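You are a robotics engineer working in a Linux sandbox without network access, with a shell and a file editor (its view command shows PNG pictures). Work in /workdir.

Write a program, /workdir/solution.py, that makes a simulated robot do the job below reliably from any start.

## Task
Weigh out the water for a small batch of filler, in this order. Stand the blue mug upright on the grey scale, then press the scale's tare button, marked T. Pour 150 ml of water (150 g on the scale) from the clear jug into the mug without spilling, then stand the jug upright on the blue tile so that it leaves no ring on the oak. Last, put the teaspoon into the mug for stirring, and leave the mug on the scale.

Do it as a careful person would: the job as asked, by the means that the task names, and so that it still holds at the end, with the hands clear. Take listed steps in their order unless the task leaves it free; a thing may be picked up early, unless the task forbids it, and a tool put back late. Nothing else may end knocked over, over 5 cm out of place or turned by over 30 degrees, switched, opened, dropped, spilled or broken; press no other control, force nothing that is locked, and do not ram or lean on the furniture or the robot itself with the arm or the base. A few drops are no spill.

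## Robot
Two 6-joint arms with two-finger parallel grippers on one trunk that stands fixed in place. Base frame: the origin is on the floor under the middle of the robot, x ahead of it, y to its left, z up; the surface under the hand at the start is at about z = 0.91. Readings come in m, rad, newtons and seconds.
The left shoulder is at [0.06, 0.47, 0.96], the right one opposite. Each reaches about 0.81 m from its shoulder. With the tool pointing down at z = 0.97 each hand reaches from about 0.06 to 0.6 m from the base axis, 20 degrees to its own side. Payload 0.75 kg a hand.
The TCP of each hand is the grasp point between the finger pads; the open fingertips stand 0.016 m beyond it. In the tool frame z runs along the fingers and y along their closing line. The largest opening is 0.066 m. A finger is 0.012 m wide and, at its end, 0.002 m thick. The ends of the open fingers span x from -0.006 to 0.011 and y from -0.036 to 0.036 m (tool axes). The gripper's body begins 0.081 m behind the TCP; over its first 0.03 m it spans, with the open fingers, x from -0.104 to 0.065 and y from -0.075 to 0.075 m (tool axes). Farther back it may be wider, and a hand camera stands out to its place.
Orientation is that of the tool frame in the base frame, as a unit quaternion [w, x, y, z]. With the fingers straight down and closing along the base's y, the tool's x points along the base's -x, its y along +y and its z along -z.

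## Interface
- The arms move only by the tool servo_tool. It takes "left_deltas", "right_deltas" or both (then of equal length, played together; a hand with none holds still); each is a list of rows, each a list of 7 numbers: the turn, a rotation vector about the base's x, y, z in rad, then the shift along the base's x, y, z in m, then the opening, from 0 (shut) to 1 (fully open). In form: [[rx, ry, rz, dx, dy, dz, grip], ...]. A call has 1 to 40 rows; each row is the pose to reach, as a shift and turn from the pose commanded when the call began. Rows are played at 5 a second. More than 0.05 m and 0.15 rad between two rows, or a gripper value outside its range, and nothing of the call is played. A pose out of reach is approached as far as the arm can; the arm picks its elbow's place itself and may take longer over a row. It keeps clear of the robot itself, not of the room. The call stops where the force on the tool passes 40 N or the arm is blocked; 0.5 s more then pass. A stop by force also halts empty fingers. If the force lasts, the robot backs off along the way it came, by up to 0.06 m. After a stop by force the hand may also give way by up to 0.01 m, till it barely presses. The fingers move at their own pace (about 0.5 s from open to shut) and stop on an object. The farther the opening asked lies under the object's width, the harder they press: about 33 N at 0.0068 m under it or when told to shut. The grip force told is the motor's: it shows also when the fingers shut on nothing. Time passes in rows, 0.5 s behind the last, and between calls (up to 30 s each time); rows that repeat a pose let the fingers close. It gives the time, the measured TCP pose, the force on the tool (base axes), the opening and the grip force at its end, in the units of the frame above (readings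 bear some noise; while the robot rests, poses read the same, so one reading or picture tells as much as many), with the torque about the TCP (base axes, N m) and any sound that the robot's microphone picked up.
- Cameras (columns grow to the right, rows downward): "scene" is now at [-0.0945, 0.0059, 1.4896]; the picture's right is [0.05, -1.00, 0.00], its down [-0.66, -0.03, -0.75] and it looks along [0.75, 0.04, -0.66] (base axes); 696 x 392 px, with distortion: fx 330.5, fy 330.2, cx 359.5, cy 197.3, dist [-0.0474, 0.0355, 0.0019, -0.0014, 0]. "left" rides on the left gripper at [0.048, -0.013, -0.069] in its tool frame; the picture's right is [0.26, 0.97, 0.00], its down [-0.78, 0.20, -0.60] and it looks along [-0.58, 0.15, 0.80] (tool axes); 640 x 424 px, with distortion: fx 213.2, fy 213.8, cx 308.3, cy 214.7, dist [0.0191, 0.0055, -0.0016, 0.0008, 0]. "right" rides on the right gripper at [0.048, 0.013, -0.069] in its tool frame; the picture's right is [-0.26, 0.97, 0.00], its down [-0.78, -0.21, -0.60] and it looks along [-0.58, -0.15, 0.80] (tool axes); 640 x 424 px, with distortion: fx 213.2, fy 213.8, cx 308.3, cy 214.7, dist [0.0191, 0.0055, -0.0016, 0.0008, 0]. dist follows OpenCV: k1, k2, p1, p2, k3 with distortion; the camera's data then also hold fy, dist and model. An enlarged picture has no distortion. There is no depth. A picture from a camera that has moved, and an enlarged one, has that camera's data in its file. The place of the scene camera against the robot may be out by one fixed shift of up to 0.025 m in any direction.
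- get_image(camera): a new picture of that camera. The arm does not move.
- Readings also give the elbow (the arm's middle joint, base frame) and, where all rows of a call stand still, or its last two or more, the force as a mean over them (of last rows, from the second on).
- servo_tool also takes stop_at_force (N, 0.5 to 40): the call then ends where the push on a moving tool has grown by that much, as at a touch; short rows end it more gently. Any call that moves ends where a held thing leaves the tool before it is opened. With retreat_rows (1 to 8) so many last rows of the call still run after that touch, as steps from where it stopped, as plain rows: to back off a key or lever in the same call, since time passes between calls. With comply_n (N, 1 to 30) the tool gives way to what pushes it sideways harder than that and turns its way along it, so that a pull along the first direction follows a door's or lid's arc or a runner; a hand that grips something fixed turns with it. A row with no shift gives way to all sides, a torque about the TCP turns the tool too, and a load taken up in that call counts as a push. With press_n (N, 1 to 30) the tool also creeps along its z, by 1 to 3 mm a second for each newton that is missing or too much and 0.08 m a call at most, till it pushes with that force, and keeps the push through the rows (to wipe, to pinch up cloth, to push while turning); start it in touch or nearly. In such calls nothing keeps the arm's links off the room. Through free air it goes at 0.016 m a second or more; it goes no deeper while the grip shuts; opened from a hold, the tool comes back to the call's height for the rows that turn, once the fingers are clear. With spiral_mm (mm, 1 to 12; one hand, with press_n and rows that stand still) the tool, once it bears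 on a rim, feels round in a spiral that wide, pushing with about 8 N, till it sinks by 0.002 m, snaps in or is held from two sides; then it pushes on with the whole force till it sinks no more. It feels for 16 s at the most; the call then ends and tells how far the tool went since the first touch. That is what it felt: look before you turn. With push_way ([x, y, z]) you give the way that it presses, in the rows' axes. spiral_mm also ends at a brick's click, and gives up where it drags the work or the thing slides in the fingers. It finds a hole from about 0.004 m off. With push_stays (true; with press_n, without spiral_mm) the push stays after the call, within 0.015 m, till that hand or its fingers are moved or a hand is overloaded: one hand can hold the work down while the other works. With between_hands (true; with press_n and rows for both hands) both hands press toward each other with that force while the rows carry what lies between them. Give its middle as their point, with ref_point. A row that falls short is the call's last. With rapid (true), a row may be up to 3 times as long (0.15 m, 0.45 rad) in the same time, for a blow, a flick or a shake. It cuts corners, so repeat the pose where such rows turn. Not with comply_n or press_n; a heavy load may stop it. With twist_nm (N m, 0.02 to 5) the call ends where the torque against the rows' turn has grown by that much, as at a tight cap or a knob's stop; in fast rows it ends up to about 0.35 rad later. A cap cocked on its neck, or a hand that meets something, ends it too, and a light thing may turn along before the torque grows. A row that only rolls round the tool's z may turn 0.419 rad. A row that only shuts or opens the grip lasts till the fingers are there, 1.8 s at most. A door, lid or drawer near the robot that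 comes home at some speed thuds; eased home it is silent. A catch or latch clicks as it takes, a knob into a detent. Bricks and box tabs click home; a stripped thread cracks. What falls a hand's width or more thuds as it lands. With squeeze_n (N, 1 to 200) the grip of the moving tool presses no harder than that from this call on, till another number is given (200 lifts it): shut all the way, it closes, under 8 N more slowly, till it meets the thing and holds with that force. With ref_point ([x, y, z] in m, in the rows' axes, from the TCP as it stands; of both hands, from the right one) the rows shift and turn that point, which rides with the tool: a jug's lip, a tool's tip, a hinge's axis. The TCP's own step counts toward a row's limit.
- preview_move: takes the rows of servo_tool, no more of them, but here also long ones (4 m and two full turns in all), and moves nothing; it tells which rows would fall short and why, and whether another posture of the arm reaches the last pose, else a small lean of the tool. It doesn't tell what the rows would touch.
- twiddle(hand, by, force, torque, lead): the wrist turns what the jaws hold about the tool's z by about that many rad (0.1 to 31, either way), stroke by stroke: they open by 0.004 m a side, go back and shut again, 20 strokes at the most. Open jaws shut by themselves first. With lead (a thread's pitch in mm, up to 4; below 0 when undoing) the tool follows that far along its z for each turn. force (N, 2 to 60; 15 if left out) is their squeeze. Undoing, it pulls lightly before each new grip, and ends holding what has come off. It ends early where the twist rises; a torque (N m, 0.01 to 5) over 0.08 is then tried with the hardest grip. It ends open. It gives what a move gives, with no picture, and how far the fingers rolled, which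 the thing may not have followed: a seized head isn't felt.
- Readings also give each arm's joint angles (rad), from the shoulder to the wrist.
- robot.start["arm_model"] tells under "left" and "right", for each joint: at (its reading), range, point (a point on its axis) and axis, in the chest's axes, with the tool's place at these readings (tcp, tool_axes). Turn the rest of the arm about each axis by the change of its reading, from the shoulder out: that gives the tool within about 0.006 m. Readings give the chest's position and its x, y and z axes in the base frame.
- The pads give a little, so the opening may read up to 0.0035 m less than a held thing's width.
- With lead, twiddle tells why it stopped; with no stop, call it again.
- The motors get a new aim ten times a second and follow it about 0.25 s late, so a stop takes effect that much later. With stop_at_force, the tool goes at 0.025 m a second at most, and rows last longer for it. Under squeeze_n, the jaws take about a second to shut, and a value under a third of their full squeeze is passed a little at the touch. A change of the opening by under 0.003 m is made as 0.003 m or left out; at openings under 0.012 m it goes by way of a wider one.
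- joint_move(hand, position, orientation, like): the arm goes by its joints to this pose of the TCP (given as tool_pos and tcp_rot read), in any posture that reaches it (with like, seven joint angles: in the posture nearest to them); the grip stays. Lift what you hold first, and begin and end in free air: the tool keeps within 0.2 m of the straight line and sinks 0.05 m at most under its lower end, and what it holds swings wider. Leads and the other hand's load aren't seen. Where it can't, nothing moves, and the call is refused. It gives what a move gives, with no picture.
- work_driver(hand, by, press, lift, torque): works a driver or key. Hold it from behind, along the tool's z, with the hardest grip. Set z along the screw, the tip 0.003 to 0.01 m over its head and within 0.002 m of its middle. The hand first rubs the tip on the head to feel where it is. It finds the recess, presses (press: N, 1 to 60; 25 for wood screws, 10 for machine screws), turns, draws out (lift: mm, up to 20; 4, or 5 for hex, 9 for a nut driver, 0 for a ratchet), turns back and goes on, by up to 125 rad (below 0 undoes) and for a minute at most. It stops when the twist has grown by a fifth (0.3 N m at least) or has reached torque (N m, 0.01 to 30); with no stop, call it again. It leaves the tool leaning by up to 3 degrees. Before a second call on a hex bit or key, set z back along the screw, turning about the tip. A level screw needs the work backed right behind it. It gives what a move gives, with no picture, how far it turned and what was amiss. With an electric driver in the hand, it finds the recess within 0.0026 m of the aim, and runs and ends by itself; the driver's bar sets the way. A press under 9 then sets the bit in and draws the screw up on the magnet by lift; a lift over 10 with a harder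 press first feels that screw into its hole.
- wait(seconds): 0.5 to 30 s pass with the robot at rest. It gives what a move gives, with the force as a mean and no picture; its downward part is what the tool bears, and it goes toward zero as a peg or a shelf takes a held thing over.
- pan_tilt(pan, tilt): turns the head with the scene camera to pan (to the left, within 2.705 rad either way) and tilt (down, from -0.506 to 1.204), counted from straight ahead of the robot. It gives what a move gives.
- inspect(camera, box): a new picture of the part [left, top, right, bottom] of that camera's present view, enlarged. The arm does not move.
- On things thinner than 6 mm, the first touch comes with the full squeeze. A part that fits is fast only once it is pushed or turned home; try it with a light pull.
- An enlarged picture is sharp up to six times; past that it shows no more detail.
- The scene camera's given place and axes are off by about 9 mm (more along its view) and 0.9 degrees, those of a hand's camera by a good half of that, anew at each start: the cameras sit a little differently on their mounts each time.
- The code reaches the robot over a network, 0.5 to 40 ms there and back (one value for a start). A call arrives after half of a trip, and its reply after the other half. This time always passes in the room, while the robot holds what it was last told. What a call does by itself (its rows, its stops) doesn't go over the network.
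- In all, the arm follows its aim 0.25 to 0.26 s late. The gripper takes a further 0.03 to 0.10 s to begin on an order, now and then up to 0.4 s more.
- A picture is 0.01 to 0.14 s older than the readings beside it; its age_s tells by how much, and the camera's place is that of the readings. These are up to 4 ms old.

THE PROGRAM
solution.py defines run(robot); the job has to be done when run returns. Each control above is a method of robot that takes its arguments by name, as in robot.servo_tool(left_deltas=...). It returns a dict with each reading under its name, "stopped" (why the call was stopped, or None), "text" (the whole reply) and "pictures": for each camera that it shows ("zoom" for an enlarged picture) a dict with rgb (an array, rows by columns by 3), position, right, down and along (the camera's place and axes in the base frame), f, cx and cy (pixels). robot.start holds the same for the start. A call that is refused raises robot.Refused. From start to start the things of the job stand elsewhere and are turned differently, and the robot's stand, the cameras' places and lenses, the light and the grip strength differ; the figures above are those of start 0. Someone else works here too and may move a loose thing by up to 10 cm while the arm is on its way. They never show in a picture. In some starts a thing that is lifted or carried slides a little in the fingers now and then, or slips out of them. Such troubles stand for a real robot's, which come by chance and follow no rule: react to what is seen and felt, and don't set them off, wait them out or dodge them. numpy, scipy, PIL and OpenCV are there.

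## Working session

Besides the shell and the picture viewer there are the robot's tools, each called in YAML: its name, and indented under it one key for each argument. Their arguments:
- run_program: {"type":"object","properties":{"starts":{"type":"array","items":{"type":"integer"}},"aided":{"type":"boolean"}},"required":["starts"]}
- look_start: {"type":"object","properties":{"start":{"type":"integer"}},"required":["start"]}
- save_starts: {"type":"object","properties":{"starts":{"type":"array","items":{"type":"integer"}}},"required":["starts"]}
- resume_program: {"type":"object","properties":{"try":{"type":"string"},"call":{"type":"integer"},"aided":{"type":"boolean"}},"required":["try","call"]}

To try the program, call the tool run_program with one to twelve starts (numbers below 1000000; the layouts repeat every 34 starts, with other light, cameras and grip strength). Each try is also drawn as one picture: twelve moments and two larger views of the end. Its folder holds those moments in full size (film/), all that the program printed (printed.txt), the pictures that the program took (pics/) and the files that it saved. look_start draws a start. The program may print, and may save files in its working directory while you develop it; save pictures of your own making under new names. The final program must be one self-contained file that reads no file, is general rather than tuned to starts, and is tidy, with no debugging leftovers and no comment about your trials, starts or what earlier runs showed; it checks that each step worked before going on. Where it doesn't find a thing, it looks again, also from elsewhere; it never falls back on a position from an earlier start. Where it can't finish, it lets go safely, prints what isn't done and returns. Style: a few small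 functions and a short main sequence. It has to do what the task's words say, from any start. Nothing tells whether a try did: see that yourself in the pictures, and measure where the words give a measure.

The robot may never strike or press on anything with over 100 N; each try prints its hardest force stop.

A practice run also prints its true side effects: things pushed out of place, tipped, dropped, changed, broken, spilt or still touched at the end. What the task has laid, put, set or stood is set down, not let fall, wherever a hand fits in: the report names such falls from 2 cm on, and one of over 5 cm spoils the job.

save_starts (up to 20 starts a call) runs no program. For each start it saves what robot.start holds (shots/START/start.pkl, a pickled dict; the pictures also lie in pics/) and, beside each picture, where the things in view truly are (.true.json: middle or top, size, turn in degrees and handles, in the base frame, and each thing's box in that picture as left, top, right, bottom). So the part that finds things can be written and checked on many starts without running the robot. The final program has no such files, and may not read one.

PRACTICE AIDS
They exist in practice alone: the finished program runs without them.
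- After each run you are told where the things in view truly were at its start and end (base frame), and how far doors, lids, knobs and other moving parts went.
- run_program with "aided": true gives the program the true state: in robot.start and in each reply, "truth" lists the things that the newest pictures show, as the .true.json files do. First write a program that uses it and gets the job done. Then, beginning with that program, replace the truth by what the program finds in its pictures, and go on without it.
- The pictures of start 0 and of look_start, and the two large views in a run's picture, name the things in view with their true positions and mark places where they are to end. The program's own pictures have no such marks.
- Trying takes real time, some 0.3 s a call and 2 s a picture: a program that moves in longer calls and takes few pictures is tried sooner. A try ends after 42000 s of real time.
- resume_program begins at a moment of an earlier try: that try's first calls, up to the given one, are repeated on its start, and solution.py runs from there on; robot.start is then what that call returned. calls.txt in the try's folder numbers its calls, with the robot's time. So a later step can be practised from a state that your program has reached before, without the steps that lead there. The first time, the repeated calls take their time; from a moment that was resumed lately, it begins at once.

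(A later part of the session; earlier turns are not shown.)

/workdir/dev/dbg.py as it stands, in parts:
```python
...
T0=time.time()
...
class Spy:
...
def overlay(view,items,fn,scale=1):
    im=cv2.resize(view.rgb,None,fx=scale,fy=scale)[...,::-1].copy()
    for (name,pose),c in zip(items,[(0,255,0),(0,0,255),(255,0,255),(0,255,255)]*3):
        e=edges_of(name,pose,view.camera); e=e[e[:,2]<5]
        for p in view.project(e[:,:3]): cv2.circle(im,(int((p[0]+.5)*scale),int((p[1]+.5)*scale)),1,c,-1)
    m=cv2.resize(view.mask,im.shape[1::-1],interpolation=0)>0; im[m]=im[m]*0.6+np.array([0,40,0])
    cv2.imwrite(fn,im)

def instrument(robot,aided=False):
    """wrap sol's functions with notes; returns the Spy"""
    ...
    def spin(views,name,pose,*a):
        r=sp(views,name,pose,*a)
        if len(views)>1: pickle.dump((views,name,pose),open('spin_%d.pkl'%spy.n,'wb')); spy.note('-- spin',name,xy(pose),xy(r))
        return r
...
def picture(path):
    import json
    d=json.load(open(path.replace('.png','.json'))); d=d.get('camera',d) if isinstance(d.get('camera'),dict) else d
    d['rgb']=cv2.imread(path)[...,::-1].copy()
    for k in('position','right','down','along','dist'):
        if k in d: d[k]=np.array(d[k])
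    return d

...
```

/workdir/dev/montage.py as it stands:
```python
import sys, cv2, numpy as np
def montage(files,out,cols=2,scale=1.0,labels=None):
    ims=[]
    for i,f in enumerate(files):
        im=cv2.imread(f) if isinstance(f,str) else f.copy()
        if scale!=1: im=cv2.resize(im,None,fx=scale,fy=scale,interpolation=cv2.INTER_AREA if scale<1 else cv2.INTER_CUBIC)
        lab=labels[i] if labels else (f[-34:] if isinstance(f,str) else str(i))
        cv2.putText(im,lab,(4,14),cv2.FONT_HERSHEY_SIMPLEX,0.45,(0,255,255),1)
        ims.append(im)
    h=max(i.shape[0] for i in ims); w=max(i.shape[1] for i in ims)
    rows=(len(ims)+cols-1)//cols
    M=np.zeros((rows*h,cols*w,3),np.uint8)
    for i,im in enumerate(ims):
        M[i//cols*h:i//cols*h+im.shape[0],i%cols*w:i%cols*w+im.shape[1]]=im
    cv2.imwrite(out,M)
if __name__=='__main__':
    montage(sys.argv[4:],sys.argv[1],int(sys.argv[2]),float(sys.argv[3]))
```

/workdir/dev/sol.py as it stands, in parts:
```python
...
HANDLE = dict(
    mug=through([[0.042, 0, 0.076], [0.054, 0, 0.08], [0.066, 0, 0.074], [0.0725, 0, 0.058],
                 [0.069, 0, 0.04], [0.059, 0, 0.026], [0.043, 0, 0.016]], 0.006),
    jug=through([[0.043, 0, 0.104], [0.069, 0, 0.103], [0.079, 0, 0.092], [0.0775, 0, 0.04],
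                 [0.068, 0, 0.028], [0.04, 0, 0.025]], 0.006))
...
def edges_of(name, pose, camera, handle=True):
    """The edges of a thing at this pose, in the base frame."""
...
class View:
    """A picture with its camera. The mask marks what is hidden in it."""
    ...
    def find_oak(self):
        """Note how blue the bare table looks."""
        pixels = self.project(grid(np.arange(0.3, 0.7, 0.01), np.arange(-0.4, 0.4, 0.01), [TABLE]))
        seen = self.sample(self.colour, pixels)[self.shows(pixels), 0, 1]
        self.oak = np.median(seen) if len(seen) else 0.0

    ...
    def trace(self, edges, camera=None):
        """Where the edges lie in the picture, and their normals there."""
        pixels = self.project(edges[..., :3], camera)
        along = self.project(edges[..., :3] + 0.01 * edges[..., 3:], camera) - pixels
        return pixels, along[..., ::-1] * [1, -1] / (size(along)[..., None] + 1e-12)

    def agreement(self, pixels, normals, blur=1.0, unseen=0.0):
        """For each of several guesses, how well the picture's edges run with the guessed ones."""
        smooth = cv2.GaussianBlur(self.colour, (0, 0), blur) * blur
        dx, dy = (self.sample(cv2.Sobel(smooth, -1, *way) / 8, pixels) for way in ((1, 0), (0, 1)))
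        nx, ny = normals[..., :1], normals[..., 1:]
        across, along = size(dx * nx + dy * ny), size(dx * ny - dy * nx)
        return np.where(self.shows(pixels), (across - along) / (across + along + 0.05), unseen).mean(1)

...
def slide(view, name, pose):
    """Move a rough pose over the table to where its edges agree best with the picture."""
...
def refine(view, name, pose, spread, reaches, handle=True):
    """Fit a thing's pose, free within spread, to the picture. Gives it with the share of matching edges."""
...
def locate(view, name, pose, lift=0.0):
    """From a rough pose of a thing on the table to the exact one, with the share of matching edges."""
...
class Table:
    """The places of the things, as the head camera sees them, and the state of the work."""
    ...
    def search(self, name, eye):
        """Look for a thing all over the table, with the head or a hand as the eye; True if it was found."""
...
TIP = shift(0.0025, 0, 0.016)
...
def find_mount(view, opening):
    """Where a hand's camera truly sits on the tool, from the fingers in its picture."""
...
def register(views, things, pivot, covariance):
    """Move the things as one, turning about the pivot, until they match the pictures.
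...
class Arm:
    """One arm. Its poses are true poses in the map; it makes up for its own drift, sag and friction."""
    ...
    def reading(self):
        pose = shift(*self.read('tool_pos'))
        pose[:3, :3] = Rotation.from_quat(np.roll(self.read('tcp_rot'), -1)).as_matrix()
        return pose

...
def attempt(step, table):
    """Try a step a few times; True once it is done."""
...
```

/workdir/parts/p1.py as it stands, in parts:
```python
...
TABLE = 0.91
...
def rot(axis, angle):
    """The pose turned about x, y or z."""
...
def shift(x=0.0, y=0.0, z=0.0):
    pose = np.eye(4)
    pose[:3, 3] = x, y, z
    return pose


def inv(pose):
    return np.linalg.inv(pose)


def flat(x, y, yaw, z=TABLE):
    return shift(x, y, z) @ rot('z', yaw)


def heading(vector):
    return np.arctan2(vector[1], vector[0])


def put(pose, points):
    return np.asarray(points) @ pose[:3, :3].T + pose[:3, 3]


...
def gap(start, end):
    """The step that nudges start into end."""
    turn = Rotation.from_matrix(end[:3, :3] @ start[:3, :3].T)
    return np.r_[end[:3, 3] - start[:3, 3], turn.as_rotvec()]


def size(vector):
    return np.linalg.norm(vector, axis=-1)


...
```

```bash
cd /workdir/runs/037_start76; sed -n 90,118p calls.txt | tr '\n' ';'; cd pics; python /workdir/dev/montage.py /workdir/dev/m1.png 3 0.62 086_zoom.png 091_zoom.png 092_right.png 107_zoom.png 111_zoom.png 112_right.png 119_zoom.png 120_right.png 125_zoom.png 126_right.png 136_zoom.png 138_zoom.png
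```

```text
90 116.1 s inspect;91 116.3 s inspect;92 124.5 s servo_tool;93 125.3 s servo_tool;94 125.3 s inspect;95 125.3 s get_image;96 128.4 s servo_tool;97 129.2 s servo_tool;98 129.9 s servo_tool;99 130.6 s servo_tool;100 131.3 s servo_tool;101 131.3 s inspect;102 131.3 s get_image;103 133.5 s servo_tool;104 134.2 s servo_tool;105 134.9 s servo_tool;106 135.6 s servo_tool;107 135.6 s inspect;108 135.7 s get_image;109 137.6 s servo_tool;110 138.3 s servo_tool;111 140.5 s servo_tool;112 147.4 s servo_tool;113 147.4 s inspect;114 147.7 s inspect;115 147.8 s inspect;116 148.0 s inspect;117 148.0 s inspect;118 148.2 s inspect;
```

View /workdir/dev/m1.png

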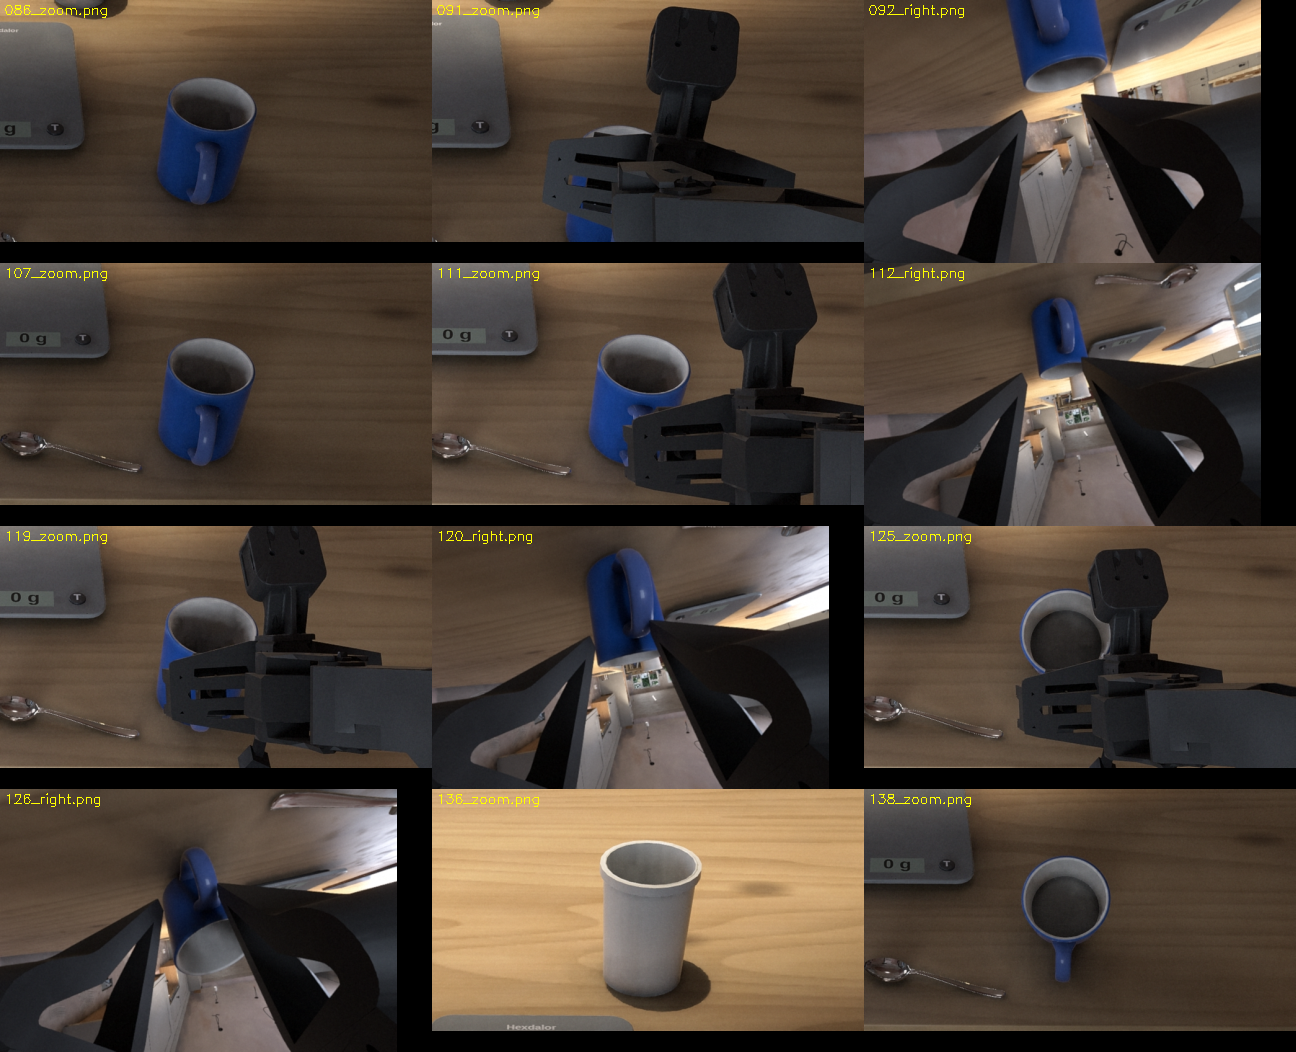

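```bash
cd /workdir/runs/037_start76/pics; python /workdir/dev/montage.py /workdir/dev/m1.png 2 1 112_right.png 120_right.png 126_right.png 119_zoom.png; cd /workdir; cat > dev/test_mug.py <<'E'
import sys; sys.path.insert(0,'/workdir/dev')
import dbg, sol
def run(robot):
    robot=dbg.instrument(robot,'truth' in robot.start)
    table=sol.Table(robot)
    for side in('left','right'): sol.Arm(robot,side,table)
    for step in (sol.survey,sol.stand_mug):
        if not sol.attempt(step,table): break
E
cp dev/test_mug.py solution.py; cp dev/sol.py dev/sol_v037.py
```

```text
(no output)
```

View /workdir/dev/m1.png

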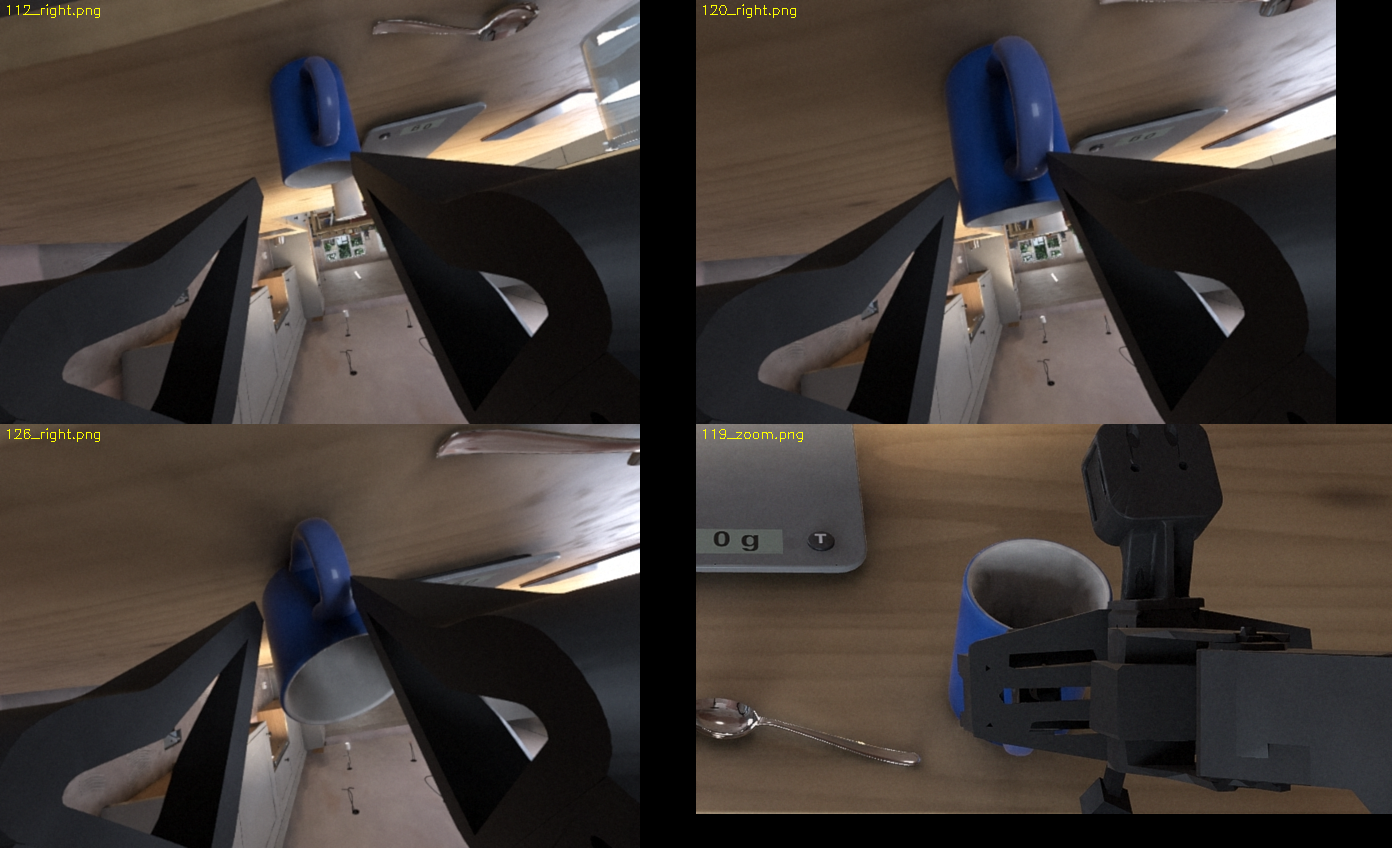

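run_program:
  starts: [76]
  aided: true

```text
start 76: the program ran to its end; ended at 151 s after 127 calls; force stops 0; side effects: none; picture: runs/038_start76/film.png
truly, at the start (base frame, m): mug middle [0.496, -0.168, 0.957], turned 86.0 degrees; batch scale middle [0.63, 0.006, 0.919], turned -90.0 degrees; batch scale tare button middle [0.544, -0.049, 0.929], slid to -0.0 (shut 0.0, open 0.002); gauging jug middle [0.462, 0.188, 0.97], turned 52.0 degrees; navy wall tile middle [0.673, 0.277, 0.914], turned -18.0 degrees; teaspoon middle [0.39, -0.03, 0.917], turned 78.0 degrees
truly, at the end (base frame, m): mug middle [0.609, 0.008, 0.975], turned -134.0 degrees; batch scale middle [0.63, 0.006, 0.919], turned -90.0 degrees; batch scale tare button middle [0.544, -0.049, 0.929], slid to -0.0 (shut 0.0, open 0.002); gauging jug middle [0.462, 0.188, 0.97], turned 52.0 degrees; navy wall tile middle [0.673, 0.277, 0.914], turned -18.0 degrees; teaspoon middle [0.39, -0.03, 0.917], turned 78.0 degrees
truly, parts that move: batch scale tare button slides from 0 (shut) to 2 (open) mm: -0 at the start, -0 to -0 on the way, -0 at the end
```

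```bash
cd /workdir; awk '/>> recover/{f=1} f' runs/038_start76/log.txt | grep -vE 'inspect|get_image' | cut -c1-150 | sed -n 14,62p
cat > dev/t53.py <<'E'
import sys; sys.path.insert(0,'/workdir/dev')
from dbg import *
import json
R='/workdir/runs/037_start76/pics/'
v0=View(picture(R+'000_right.png')); T0=shift(.3004,-.47,1.158)@rot('y',np.pi)
print(json.load(open(R+'120_right.json')).keys())
E
python dev/t53.py; cat runs/037_start76/pics/120_right.json; cat runs/037_start76/pics/000_right.json; ls runs/037_start76
```

```text
dict_keys(['position', 'right', 'down', 'along', 'f', 'cx', 'cy', 'fy', 'dist', 'model', 'age_s'])
{"position": [0.2676, -0.1614, 1.0202], "right": [0.1458, 0.9693, 0.1979], "down": [0.1502, -0.2194, 0.964], "along": [0.9779, -0.1108, -0.1776], "f": 213.2, "cx": 308.3, "cy": 214.7, "fy": 213.8, "dist": [0.0191, 0.0055, -0.0016, 0.0008, 0], "model": "radial", "age_s": 0.02}{"position": [0.2525, -0.4573, 1.2288], "right": [0.2574, 0.9663, -0.0017], "down": [0.7774, -0.206, 0.5943], "along": [0.5738, -0.1543, -0.8043], "f": 213.2, "cx": 308.3, "cy": 214.7, "fy": 213.8, "dist": [0.0191, 0.0055, -0.0016, 0.0008, 0], "model": "radial", "age_s": 0.034}calls.txt
film
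film.png
pics
printed.txt
solution.py
```

```bash
cd /workdir; cat runs/038_start76/printed.txt; grep -vE 'inspect|get_image' runs/038_start76/log.txt | awk '/>> release/{f=1} f' | cut -c1-150 | head -70
cat > dev/t53.py <<'E'
import sys; sys.path.insert(0,'/workdir/dev')
from dbg import *
R='/workdir/runs/037_start76/pics/'
v0=View(picture(R+'000_right.png')); T0=shift(.3004,-.47,1.158)@rot('y',np.pi+0.006)
nom=inv(T0)@v0.camera; v0.camera=nom.copy(); mount=find_mount(v0,0.066); print('mount',1000*gap(nom,mount))
ims=[]
for f,back in(('112_right.png',None),('120_right.png',.035)):
    v=View(picture(R+f)); reading=v.camera@inv(nom); v.camera=reading@mount; v.find_oak()
    best=None
    for yaw in(170,180,190):
        mug=flat(.47,-.165,np.radians(yaw)); piv=reading[:3,3]
        for k in range(1):
            M,_,n=register([v],dict(mug=mug),mug[:3,3],np.diag([.02]*3+[.05,.05,.1])**2)
            if best is None or n>best[0]: best=(n,M@mug)
    n,mug=best; loc=inv(mug)@reading@TIP
    print(f,n,'tip in mug frame',1000*loc[:3,3],'tool z',np.round(100*loc[:3,2]),'tool y',np.round(100*loc[:3,1]))
    overlay(v,[('mug',mug)],'/workdir/dev/o_'+f,1)
E
python dev/t53.py; python dev/montage.py dev/m1.png 2 1 dev/o_112_right.png dev/o_120_right.png
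```

```text
   >> release
80 servo_tool t92.6 r n1 p[ 532.7 -202.6 1003.2] F[-2.8 -1.3  2.3] w36.1
81 servo_tool t94.7 r n8 p[ 528.  -215.5 1063. ] F[-14.7  -5.4 -11.3] w36.1
82 servo_tool t102.1 r n34 p[ 303.2 -508.4 1193.8] F[10.4 -1.   7.9] w36.1
   -- match mug 0.61
   -- locate mug (497 -195 910 y169 t0) 0.65
   -- update mug True (497 -195 910 y169 t0)
   >> take mug
84 servo_tool t110.0 r n33 p[ 364.3 -169.2 1036.6] F[0.4 1.4 6.5] w40.1
85 servo_tool t110.7 r n1 p[ 364.1 -166.9 1035.1] F[ 5.7 15.4 -0.8] w40.1
86 servo_tool t111.4 r n1 p[ 364.5 -167.8 1039. ] F[ 5.6 16.9  1.7] w40.1
   -- register  n151 [ 0.9 -2.1 -2.8  0.6 16.9 -6.4]
   -- match mug None
   -- match mug 0.68
   -- spin mug (497 -195 910 y169 t0) (497 -195 910 y169 t0)
89 servo_tool t114.6 r n8 p[ 426.8 -181.9 1007.8] F[ -9.1 -12.   -1. ] w40.1
90 servo_tool t115.3 r n1 p[ 427.1 -182.4 1005. ] F[0.4 3.  6.4] w40.1
91 servo_tool t116.0 r n1 p[ 425.8 -184.1 1000.6] F[-0.5 -1.1  3.8] w40.1
92 servo_tool t116.8 r n1 p[ 425.1 -182.1 1001.8] F[ -7.7 -14.5  -1.6] w40.1
   -- register  n115 [ 0.1 -0.2 -0.5  5.5  3.1  1.3]
   -- match mug None
   -- match mug 0.62
95 servo_tool t118.8 r n4 p[ 441.1 -186.1  971.8] F[0.6 4.2 6.3] w40.1
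   -- register  n126 [-0.8  0.3  1.  -1.   2.6  0.1]
   -- match mug None
   -- match mug 0.66
98 servo_tool t120.5 r n1 p[ 441.4 -186.1  970.3] F[-0.5  0.6  7.2] w9.0
99 servo_tool t121.6 r n3 p[ 444.4 -185.1  994.2] F[  0.5  -0.5 -13.6] w9.0 H[-11  10  36] t0 f933
100 servo_tool t122.5 r n1 p[ 442.9 -186.8  992.8] F[11.5 16.9 -5.4] w9.0 H[-11  11  35] t0 f932
   -- register  n71 [ 1.6  2.2 -2.   4.2 -2.9 -8.5]
   -- register ['mug'] n55 [  0.6  -0.2  -1.9  -7.2 -22.4  -3.6]
   -- register ['mug'] n55 [   0.6   -0.2   -1.9  -54.9 -267.3   -2.2]
   -- register ['mug'] n55 [   0.7   -0.2   -1.9 -102.3 -512.4   -0.6]
   -- register ['mug'] n26 [   7.    -2.2    0.3  -49.7 -416.6   -5.9]
   -- track 3 (500 -198 932 y169 t1) ERR [-0.5 -1.4 -0.9] yaw 169 tilt 0
   >> set_down scale
104 servo_tool t125.6 r n3 p[ 446.2 -179.7 1017.8] F[-8.4 -9.4 -6.4] w9.0 H[-11   9  37] t0 f956
105 servo_tool t126.8 r n3 p[ 471.9 -151.8 1023.8] F[-12.1 -13.4  -5. ] w9.0 H[-9 10 38] t1 f961
106 servo_tool t127.9 r n3 p[ 498.6 -123.8 1026.9] F[-13.5 -13.4  -5.6] w9.0 H[-8 10 39] t1 f962
107 servo_tool t129.0 r n3 p[ 525.9  -93.5 1032.2] F[-15.5 -12.8  -4.4] w9.0 H[-6  9 41] t1 f965
108 servo_tool t130.1 r n3 p[ 554.6  -63.3 1039.3] F[-17.3 -14.8  -6.3] w9.0 H[-2  9 43] t1 f970
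109 servo_tool t131.2 r n3 p[ 583.3  -34.8 1039.1] F[-23.  -17.1  -9. ] w9.0 H[ 0  9 44] t1 f967
110 servo_tool t132.1 r n2 p[ 593.8  -24.5 1037. ] F[-25.6 -18.3  -9.5] w9.0 H[ 0  9 45] t1 f964
111 servo_tool t132.8 r n1 p[ 588.2  -23.1 1020. ] F[2.6 1.3 2.1] w9.0 H[ 0  9 46] t2 f945
   -- register  n83 [ -1.2  -3.    1.1   5.1 -14.2  -6. ]
   -- match scale 0.69
   -- match scale 0.64
   -- register  n86 [-0.4  0.1  0.5  3.4 -5.9 -1.4]
   -- register ['mug'] n75 [ -1.3  -0.8  -0.4   5.7 -18.3  -3.9]
   -- register ['mug'] n80 [  -1.3   -0.8   -0.5  185.2 -194.2   -4.3]
   -- register ['mug'] n76 [  -2.1   -0.1   -0.   352.1 -370.9  -20.9]
   -- register ['mug'] n44 [  2.5  -3.2   3.3  78.5 -21.1 -46.2]
   -- track 2 (624 14 947 y-135 t1) ERR [-0.3  0.1  2.7] yaw -134 tilt 2
117 servo_tool t136.3 r n1 p[ 588.8  -25.  1016.1] F[-0.5  1.2  2. ] w9.0 H[ 1  8 45] t2 f940
118 servo_tool t137.0 r n1 p[ 588.   -25.7 1008.1] F[4.2 3.9 4.7] w9.0 H[ 0  9 45] t3 f931
119 servo_tool t137.7 r n1 p[ 587.8  -25.9 1003.7] F[7.6 5.9 5.8] w9.0 H[ 0  9 45] t3 f927
120 servo_tool t138.4 r n1 p[ 588.5  -26.1 1002.2] F[8.8 9.1 7. ] w9.0 H[ 0  9 45] t2 f927
121 servo_tool t139.1 r n1 p[ 588.8  -26.  1000.1] F[10.8  8.7  7.8] w9.0 H[-1  8 45] t0 f928
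122 servo_tool t139.8 r n1 p[589.3 -25.9 999.6] F[9.7 8.  7.7] w9.0 H[-1  9 45] t0 f928
   -- descend [ -1.2   0.6  -1.6  11.5 -17.3   6.7]
   >> release
123 servo_tool t140.7 r n1 p[586.9 -29.  989.4] F[ 0.1 -0.7  2. ] w36.0
124 servo_tool t142.6 r n7 p[ 561.8  -53.2 1026. ] F[21.  16.2  0. ] w36.0
125 servo_tool t143.3 r n1 p[ 562.2  -51.8 1053.1] F[ -1.7   0.1 -10.3] w36.0
126 servo_tool t150.8 r n35 p[ 290.6 -505.2 1203.2] F[ 6.1  1.1 -2. ] w36.0
   -- match mug 0.63
   -- locate mug (627 12 928 y-135 t0) 0.62
   -- update mug True (627 12 928 y-135 t0)
mount [-6.6 -1.1  4.4 -4.3 -1.   2.4]
112_right.png 71 tip in mug frame [117.6 -12.8 130. ] tool z [-71.   9. -69.] tool y [-11. -99.  -2.]
120_right.png 85 tip in mug frame [57.8 -3.9 85.1] tool z [-70.   6. -71.] tool y [  -9. -100.    0.]
```

View /workdir/dev/m1.png

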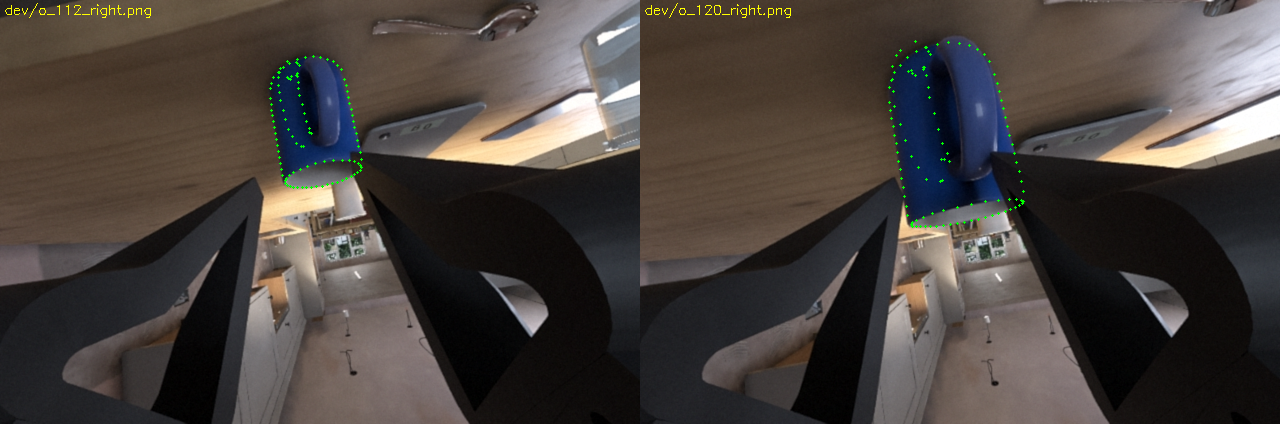

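```bash
cd /workdir; cat > dev/t54.py <<'E'
import sys; sys.path.insert(0,'/workdir/dev')
from dbg import *
R='/workdir/runs/037_start76/pics/'
def curve(v,mug,blur,rng=np.arange(-8,9)*.05):
    poses=[mug@rot('z',t) for t in rng]; c=2*len(HANDLE['mug'])
    return v.agreement(*v.trace(np.array([edges_of('mug',p,v.camera)[-c:] for p in poses])),blur,.22)
for f in('086_zoom.png','107_zoom.png'):
    v=View(picture(R+f),950); 
    mid=v.camera[:3,3]; d=v.camera[:3,:3]@np.r_[(v.extent/2-v.centre)/v.focal,1]; c=mid+d*(TABLE+.05-mid[2])/d[2]
    P,s=locate(v,'mug',flat(c[0],c[1],np.pi),0.02); print(f,1000*P[:3,3],np.degrees(heading(P[:,0])),s)
    for b in(.8,1.2,2): print(b,np.round(100*curve(v,P,b)).astype(int))
    overlay(v,[('mug',P)],'/workdir/dev/o_'+f,640/v.extent[0]*1.0)
v0=View(picture(R+'000_right.png')); T0=shift(.3004,-.47,1.158)@rot('y',np.pi+0.006)
nom=inv(T0)@v0.camera; v0.camera=nom.copy(); mount=find_mount(v0,0.066)
for f in('112_right.png','120_right.png'):
    v=View(picture(R+f)); reading=v.camera@inv(nom); v.camera=reading@mount; v.find_oak()
    mug=flat(.47,-.165,np.radians(180)); M,_,n=register([v],dict(mug=mug),mug[:3,3],np.diag([.02]*3+[.05,.05,.1])**2); mug=M@mug
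    az=heading((inv(mug)@reading)[:3,2])
    mug=mug@rot('z',az+np.pi)
    print(f,n,'tip',1000*put(inv(mug)@reading,TIP[:3,3]))
    for b in(.8,1.2,2,3): print(b,np.round(100*curve(v,mug,b)).astype(int))
E
python dev/t54.py;  python dev/montage.py dev/m1.png 2 1 dev/o_086_zoom.png dev/o_107_zoom.png
```

```text
086_zoom.png [ 493.1 -195.1  902.4] 168.823496372522 0.6818181818181818
0.8 [ 7  5  3  7 12  9  5  7 40 11 11 18 25 15 15 10 10]
1.2 [ 8  7  7 10 13 11  6 11 41 13 14 22 29 21 19 13 12]
2 [11 12 14 15 17 12  9 19 41 20 17 29 32 29 22 17 15]
107_zoom.png [ 420.9 -166.1  902.6] 170.44575496705824 0.6818181818181818
0.8 [ 8  0 -1  6  4  2  6  6 33 12 13 12 14  9  4  3  5]
1.2 [10  1  1  7  4  3  4  7 33 14 16 16 18 11  6  4  6]
2 [10  2  5 10  5  5  6 10 34 17 20 22 23 15 10  5  6]
112_right.png 63 tip [116.    1.5 134. ]
0.8 [ 7 14 23 35 13 11 21 25 18 12 19 20 16  7  6  7  7]
1.2 [ 8 16 26 37 16 13 25 29 19 14 21 21 18 11  9  9  7]
2 [ 7 19 29 38 19 13 32 32 24 18 25 24 21 16 11 10  5]
3 [13 24 31 32 20 14 35 34 29 22 30 27 23 20 14 11  4]
120_right.png 81 tip [57.9  1.2 85.1]
0.8 [ 2  2 10 17  6  8 15 17  9  4 14  5  0  1  5  0 -8]
1.2 [  2   2  12  19   8  11  18  19  11   7  17   5   1   2   6   0 -11]
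2 [  2   2  15  24  10  14  22  23  14  14  20   6   2   2   5  -1 -15]
3 [  3   4  21  25  11  15  25  26  17  17  23  11   3   2   3  -5 -19]
```

View /workdir/dev/m1.png

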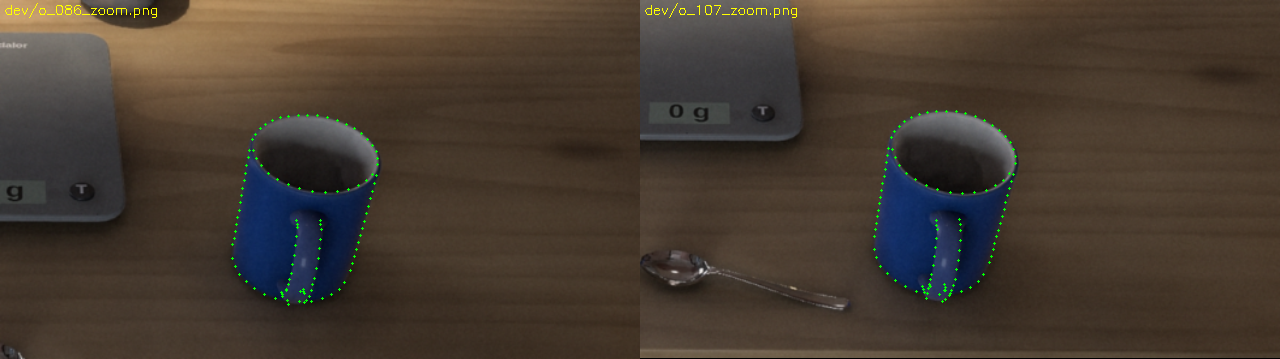

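```bash
cd /workdir; cat >> dev/t54.py <<'E'
for f in('092_right.png','112_right.png','120_right.png'):
    v=View(picture(R+f)); reading=v.camera@inv(nom); print(f,'tool at',1000*reading[:3,3],'azimuth',np.degrees(heading(reading[:3,2])))
for f in('086_zoom.png','106_zoom.png','107_zoom.png','105_zoom.png'):
    v=View(picture(R+f),950); 
    mid=v.camera[:3,3]; d=v.camera[:3,:3]@np.r_[(v.extent/2-v.centre)/v.focal,1]; c=mid+d*(TABLE+.05-mid[2])/d[2]
    P,s=locate(v,'mug',flat(c[0],c[1],np.pi),0.02)
    if s<.5: continue
    print(f,[ '%.0f/%.2f'%(np.degrees(heading(Q[:,0]))%360,q) for y in np.arange(0,.05,.005) for Q,q in [locate(v,'mug',flat(*P[:2,3],y,P[2,3]))]])
E
python dev/t54.py | tail -8
```

```text
2 [  2   2  15  24  10  14  22  23  14  14  20   6   2   2   5  -1 -15]
3 [  3   4  21  25  11  15  25  26  17  17  23  11   3   2   3  -5 -19]
092_right.png tool at [ 363.6 -167.2 1041.8] azimuth -12.193954875901841
112_right.png tool at [ 292.1 -174.9 1045.8] azimuth 3.5840433320268703
120_right.png tool at [ 351.8 -170.3 1002.8] azimuth 3.5365736832498698
086_zoom.png ['169/0.68', '169/0.67', '169/0.68', '169/0.68', '169/0.67', '169/0.67', '169/0.69', '169/0.68', '169/0.68', '169/0.68']
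106_zoom.png ['170/0.69', '170/0.69', '170/0.69', '170/0.67', '170/0.69', '171/0.70', '171/0.71', '170/0.68', '170/0.69', '170/0.69']
107_zoom.png ['170/0.69', '170/0.69', '170/0.69', '170/0.69', '170/0.68', '170/0.69', '170/0.70', '170/0.72', '170/0.68', '170/0.69']
```

```bash
cd /workdir; cat > dev/t55.py <<'E'
import sys; sys.path.insert(0,'/workdir/dev')
from dbg import *
R='/workdir/runs/037_start76/pics/'
def sh(P,s): return '(%.0f %.0f y%.0f) %.2f'%(*(1000*P[:2,3]),np.degrees(heading(P[:,0]))%360,s)
pose=flat(.4931,-.1951,np.radians(169),.9025)
for k in range(99,108):
    v=View(picture(R+'%03d_zoom.png'%k),950)
    d=v.camera[:3,:3]@np.r_[(v.extent/2-v.centre)/v.focal,1]; c=v.camera[:3,3]+d*(TABLE+.05-v.camera[2,3])/d[2]
    if size(c[:2]-pose[:2,3])>.06: print(k,'other',1000*c[:2]); continue
    p,s=refine(v,'mug',pose,[0.004, 0.004, 0, 0, 0, 0.04], [5, 3, 2, 2]); e=locate(v,'mug',p)
    sl=slide(v,'mug',p); r1=refine(v,'mug',sl,[0.02, 0.02, 0, 0, 0, 0.2],[4,3,2],False)
    print(k,1000*c[:2],'near',sh(p,s),'slide',sh(sl,0),'body',sh(*r1),'spin',sh(spin([v],'mug',r1[0]),0),'else',sh(*e))
    if e[1]>s+.1: p,s=e
    if s>.36: pose=p
E
python dev/t55.py
```

```text
99 other [558.   -0.3]
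100 other [481.2 183.2]
101 other [596.9 248.2]
102 other [ 840.2 -106.4]
103 other [346.1 -33.6]
104 [ 510.  -208.5] near (493 -195 y170) 0.23 slide (430 -167 y170) 0.00 body (423 -167 y170) 0.86 spin (423 -167 y170) 0.00 else (421 -166 y171) 0.78
105 other [558.   -0.3]
106 [ 433.  -179.2] near (421 -166 y170) 0.70 slide (421 -166 y170) 0.00 body (421 -166 y170) 0.79 spin (421 -166 y170) 0.00 else (421 -166 y170) 0.68
107 [ 433.  -179.2] near (421 -166 y170) 0.69 slide (421 -166 y170) 0.00 body (421 -166 y170) 0.79 spin (421 -166 y170) 0.00 else (421 -166 y170) 0.69
```

```bash
cd /workdir; cat > dev/t56.py <<'E'
import sys; sys.path.insert(0,'/workdir/dev')
from dbg import *
R='/workdir/runs/037_start76/pics/'
def sh(P,s): return '%.0f/%.2f'%(np.degrees(heading(P[:,0]))%360,s)
v=View(picture(R+'104_zoom.png'),950); w=View(picture(R+'106_zoom.png'),950)
for z in(.900,.9025,.905):
  for x in(.491,.493,.495):
    print(z,x,[sh(*locate(v,'mug',flat(x,-.1951,np.radians(y),z))) for y in np.arange(167,172,.5)])
print('stuck at 184:',sh(*refine(w,'mug',flat(.421,-.166,np.radians(184),.9025),[0.004, 0.004, 0, 0, 0, 0.04], [5, 3, 2, 2])))
E
python dev/t56.py; ls runs/03[46]_start*/spin_*.pkl | wc -l; ls runs/036_start38/pics | head -12
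```

```text
0.9 0.491 ['171/0.68', '171/0.70', '171/0.74', '171/0.71', '171/0.75', '171/0.72', '171/0.72', '171/0.71', '171/0.74', '171/0.74']
0.9 0.493 ['171/0.71', '171/0.71', '171/0.74', '171/0.74', '171/0.75', '171/0.74', '171/0.71', '171/0.72', '171/0.74', '171/0.71']
0.9 0.495 ['171/0.71', '171/0.72', '171/0.72', '171/0.74', '171/0.72', '171/0.74', '171/0.70', '171/0.68', '171/0.72', '171/0.75']
0.9025 0.491 ['171/0.78', '171/0.78', '171/0.79', '171/0.79', '171/0.78', '171/0.80', '171/0.78', '171/0.76', '171/0.79', '171/0.78']
0.9025 0.493 ['171/0.80', '171/0.78', '171/0.79', '171/0.79', '171/0.79', '185/0.79', '171/0.78', '171/0.78', '171/0.79', '171/0.80']
0.9025 0.495 ['186/0.51', '184/0.51', '184/0.58', '184/0.57', '184/0.56', '185/0.51', '186/0.51', '184/0.51', '184/0.59', '184/0.58']
0.905 0.491 ['186/0.71', '185/0.77', '185/0.76', '185/0.76', '185/0.76', '186/0.73', '186/0.71', '185/0.76', '185/0.76', '185/0.76']
0.905 0.493 ['183/0.58', '183/0.61', '183/0.58', '184/0.57', '184/0.57', '185/0.53', '183/0.59', '183/0.56', '183/0.59', '183/0.58']
0.905 0.495 ['183/0.56', '183/0.58', '184/0.61', '184/0.57', '185/0.58', '183/0.56', '183/0.57', '183/0.61', '184/0.59', '184/0.58']
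stuck at 184: 183/0.72
57
000_left.json
000_left.png
000_right.json
000_right.png
000_scene.json
000_scene.png
005_scene.json
005_scene.png
006_zoom.json
006_zoom.png
007_zoom.json
007_zoom.png
```

```bash
cd /workdir; grep -H -- "-- spin" runs/0[23]*_start*/log.txt | python -c "
import sys,re
n=0
for l in sys.stdin:
    a,b=map(int,re.findall(r' y(-?\d+)',l)); n+=1
    if a!=b: print(l.strip()[5:])
print(n)"
cat > dev/t57.py <<'E'
import re,glob,numpy as np
E=[]
for f in sorted(glob.glob('/workdir/runs/0[23]*_start*/log.txt')):
    last=None
    for l in open(f):
        if '-- spin' in l: last=(l.split()[2],int(re.findall(r' y(-?\d+)',l)[0]))
        m=re.search(r'-- track .* y(-?\d+) t\d+\) ERR \[(.*)\] yaw (-?\d+)',l)
        if m and last:
            E.append((abs((last[1]-int(m[3])+180)%360-180),f[14:26],last[0],last[1],int(m[1]),int(m[3]))); last=None
print(len(E),np.bincount([e[0] for e in E])); print(sorted(E)[-12:])
E
python dev/t57.py
```

```text
024_start1/log.txt:   -- spin mug (761 -349 910 y-57 t0) (761 -349 910 y-62 t0)
024_start1/log.txt:   -- spin mug (700 -393 910 y-111 t0) (700 -393 910 y-116 t0)
024_start2/log.txt:   -- spin mug (362 -179 910 y-5 t0) (362 -179 910 y-3 t0)
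024_start2/log.txt:   -- spin mug (362 -176 910 y-110 t0) (362 -176 910 y-115 t0)
024_start5/log.txt:   -- spin mug (395 -185 910 y-173 t0) (395 -185 910 y-170 t0)
024_start6/log.txt:   -- spin mug (328 -190 910 y-24 t0) (328 -190 910 y-40 t0)
024_start6/log.txt:   -- spin mug (328 -190 910 y-37 t0) (328 -190 910 y-47 t0)
024_start6/log.txt:   -- spin mug (327 -187 910 y-90 t0) (327 -187 910 y108 t0)
024_start6/log.txt:   -- spin mug (327 -187 910 y114 t0) (327 -187 910 y109 t0)
024_start8/log.txt:   -- spin mug (492 -174 910 y-175 t0) (492 -174 910 y-177 t0)
024_start8/log.txt:   -- spin mug (442 -162 910 y-169 t0) (442 -162 910 y-173 t0)
025_start0/log.txt:   -- spin mug (545 -266 910 y161 t0) (545 -266 910 y148 t0)
025_start0/log.txt:   -- spin mug (542 -264 910 y161 t0) (542 -264 910 y139 t0)
027_start9/log.txt:   -- spin mug (553 -90 910 y-39 t0) (553 -90 910 y1 t0)
028_start19/log.txt:   -- spin jug (342 45 910 y38 t0) (342 45 910 y-13 t0)
033_start19/log.txt:   -- spin jug (342 45 910 y38 t0) (342 45 910 y-13 t0)
035_start39/log.txt:   -- spin jug (567 178 910 y-153 t0) (567 178 910 y-160 t0)
035_start50/log.txt:   -- spin mug (517 -302 910 y6 t0) (517 -302 910 y-45 t0)
036_start53/log.txt:   -- spin jug (344 63 910 y43 t0) (344 63 910 y-10 t0)
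209
180 [39 72 26 10  9 12  6  1  1  1  0  1  0  1  0  0  0  0  0  0  0  0  0  0
  0  0  0  0  0  0  0  0  0  0  0  0  0  0  0  0  0  0  0  0  0  0  0  0
  0  0  0  0  0  0  0  0  0  0  0  0  0  0  0  0  0  0  0  0  0  0  0  0
  0  0  0  0  0  0  0  0  0  0  0  0  0  0  0  0  0  0  0  0  0  0  0  0
  0  0  0  0  0  0  0  0  0  0  0  0  0  0  0  0  0  0  0  0  0  0  0  0
  0  0  0  0  0  0  0  0  0  0  0  0  0  0  0  0  0  0  0  0  0  0  0  0
  0  0  0  0  0  0  0  1]
[(6, '024_start3/l', 'jug', -124, -119, -118), (6, '024_start4/l', 'jug', 136, 128, 130), (6, '027_start1/l', 'jug', 159, 165, 165), (6, '035_start72/', 'jug', 154, 153, 148), (6, '036_start53/', 'jug', -8, -13, -14), (6, '036_start72/', 'mug', 93, 88, 87), (7, '034_start35/', 'mug', -57, -55, -50), (8, '027_start13/', 'mug', 25, 31, 33), (9, '034_start37/', 'jug', -123, -114, -114), (11, '034_start42/', 'jug', 53, 51, 42), (13, '024_start5/l', 'jug', -132, -123, -119), (151, '024_start6/l', 'mug', -37, -33, 172)]
```

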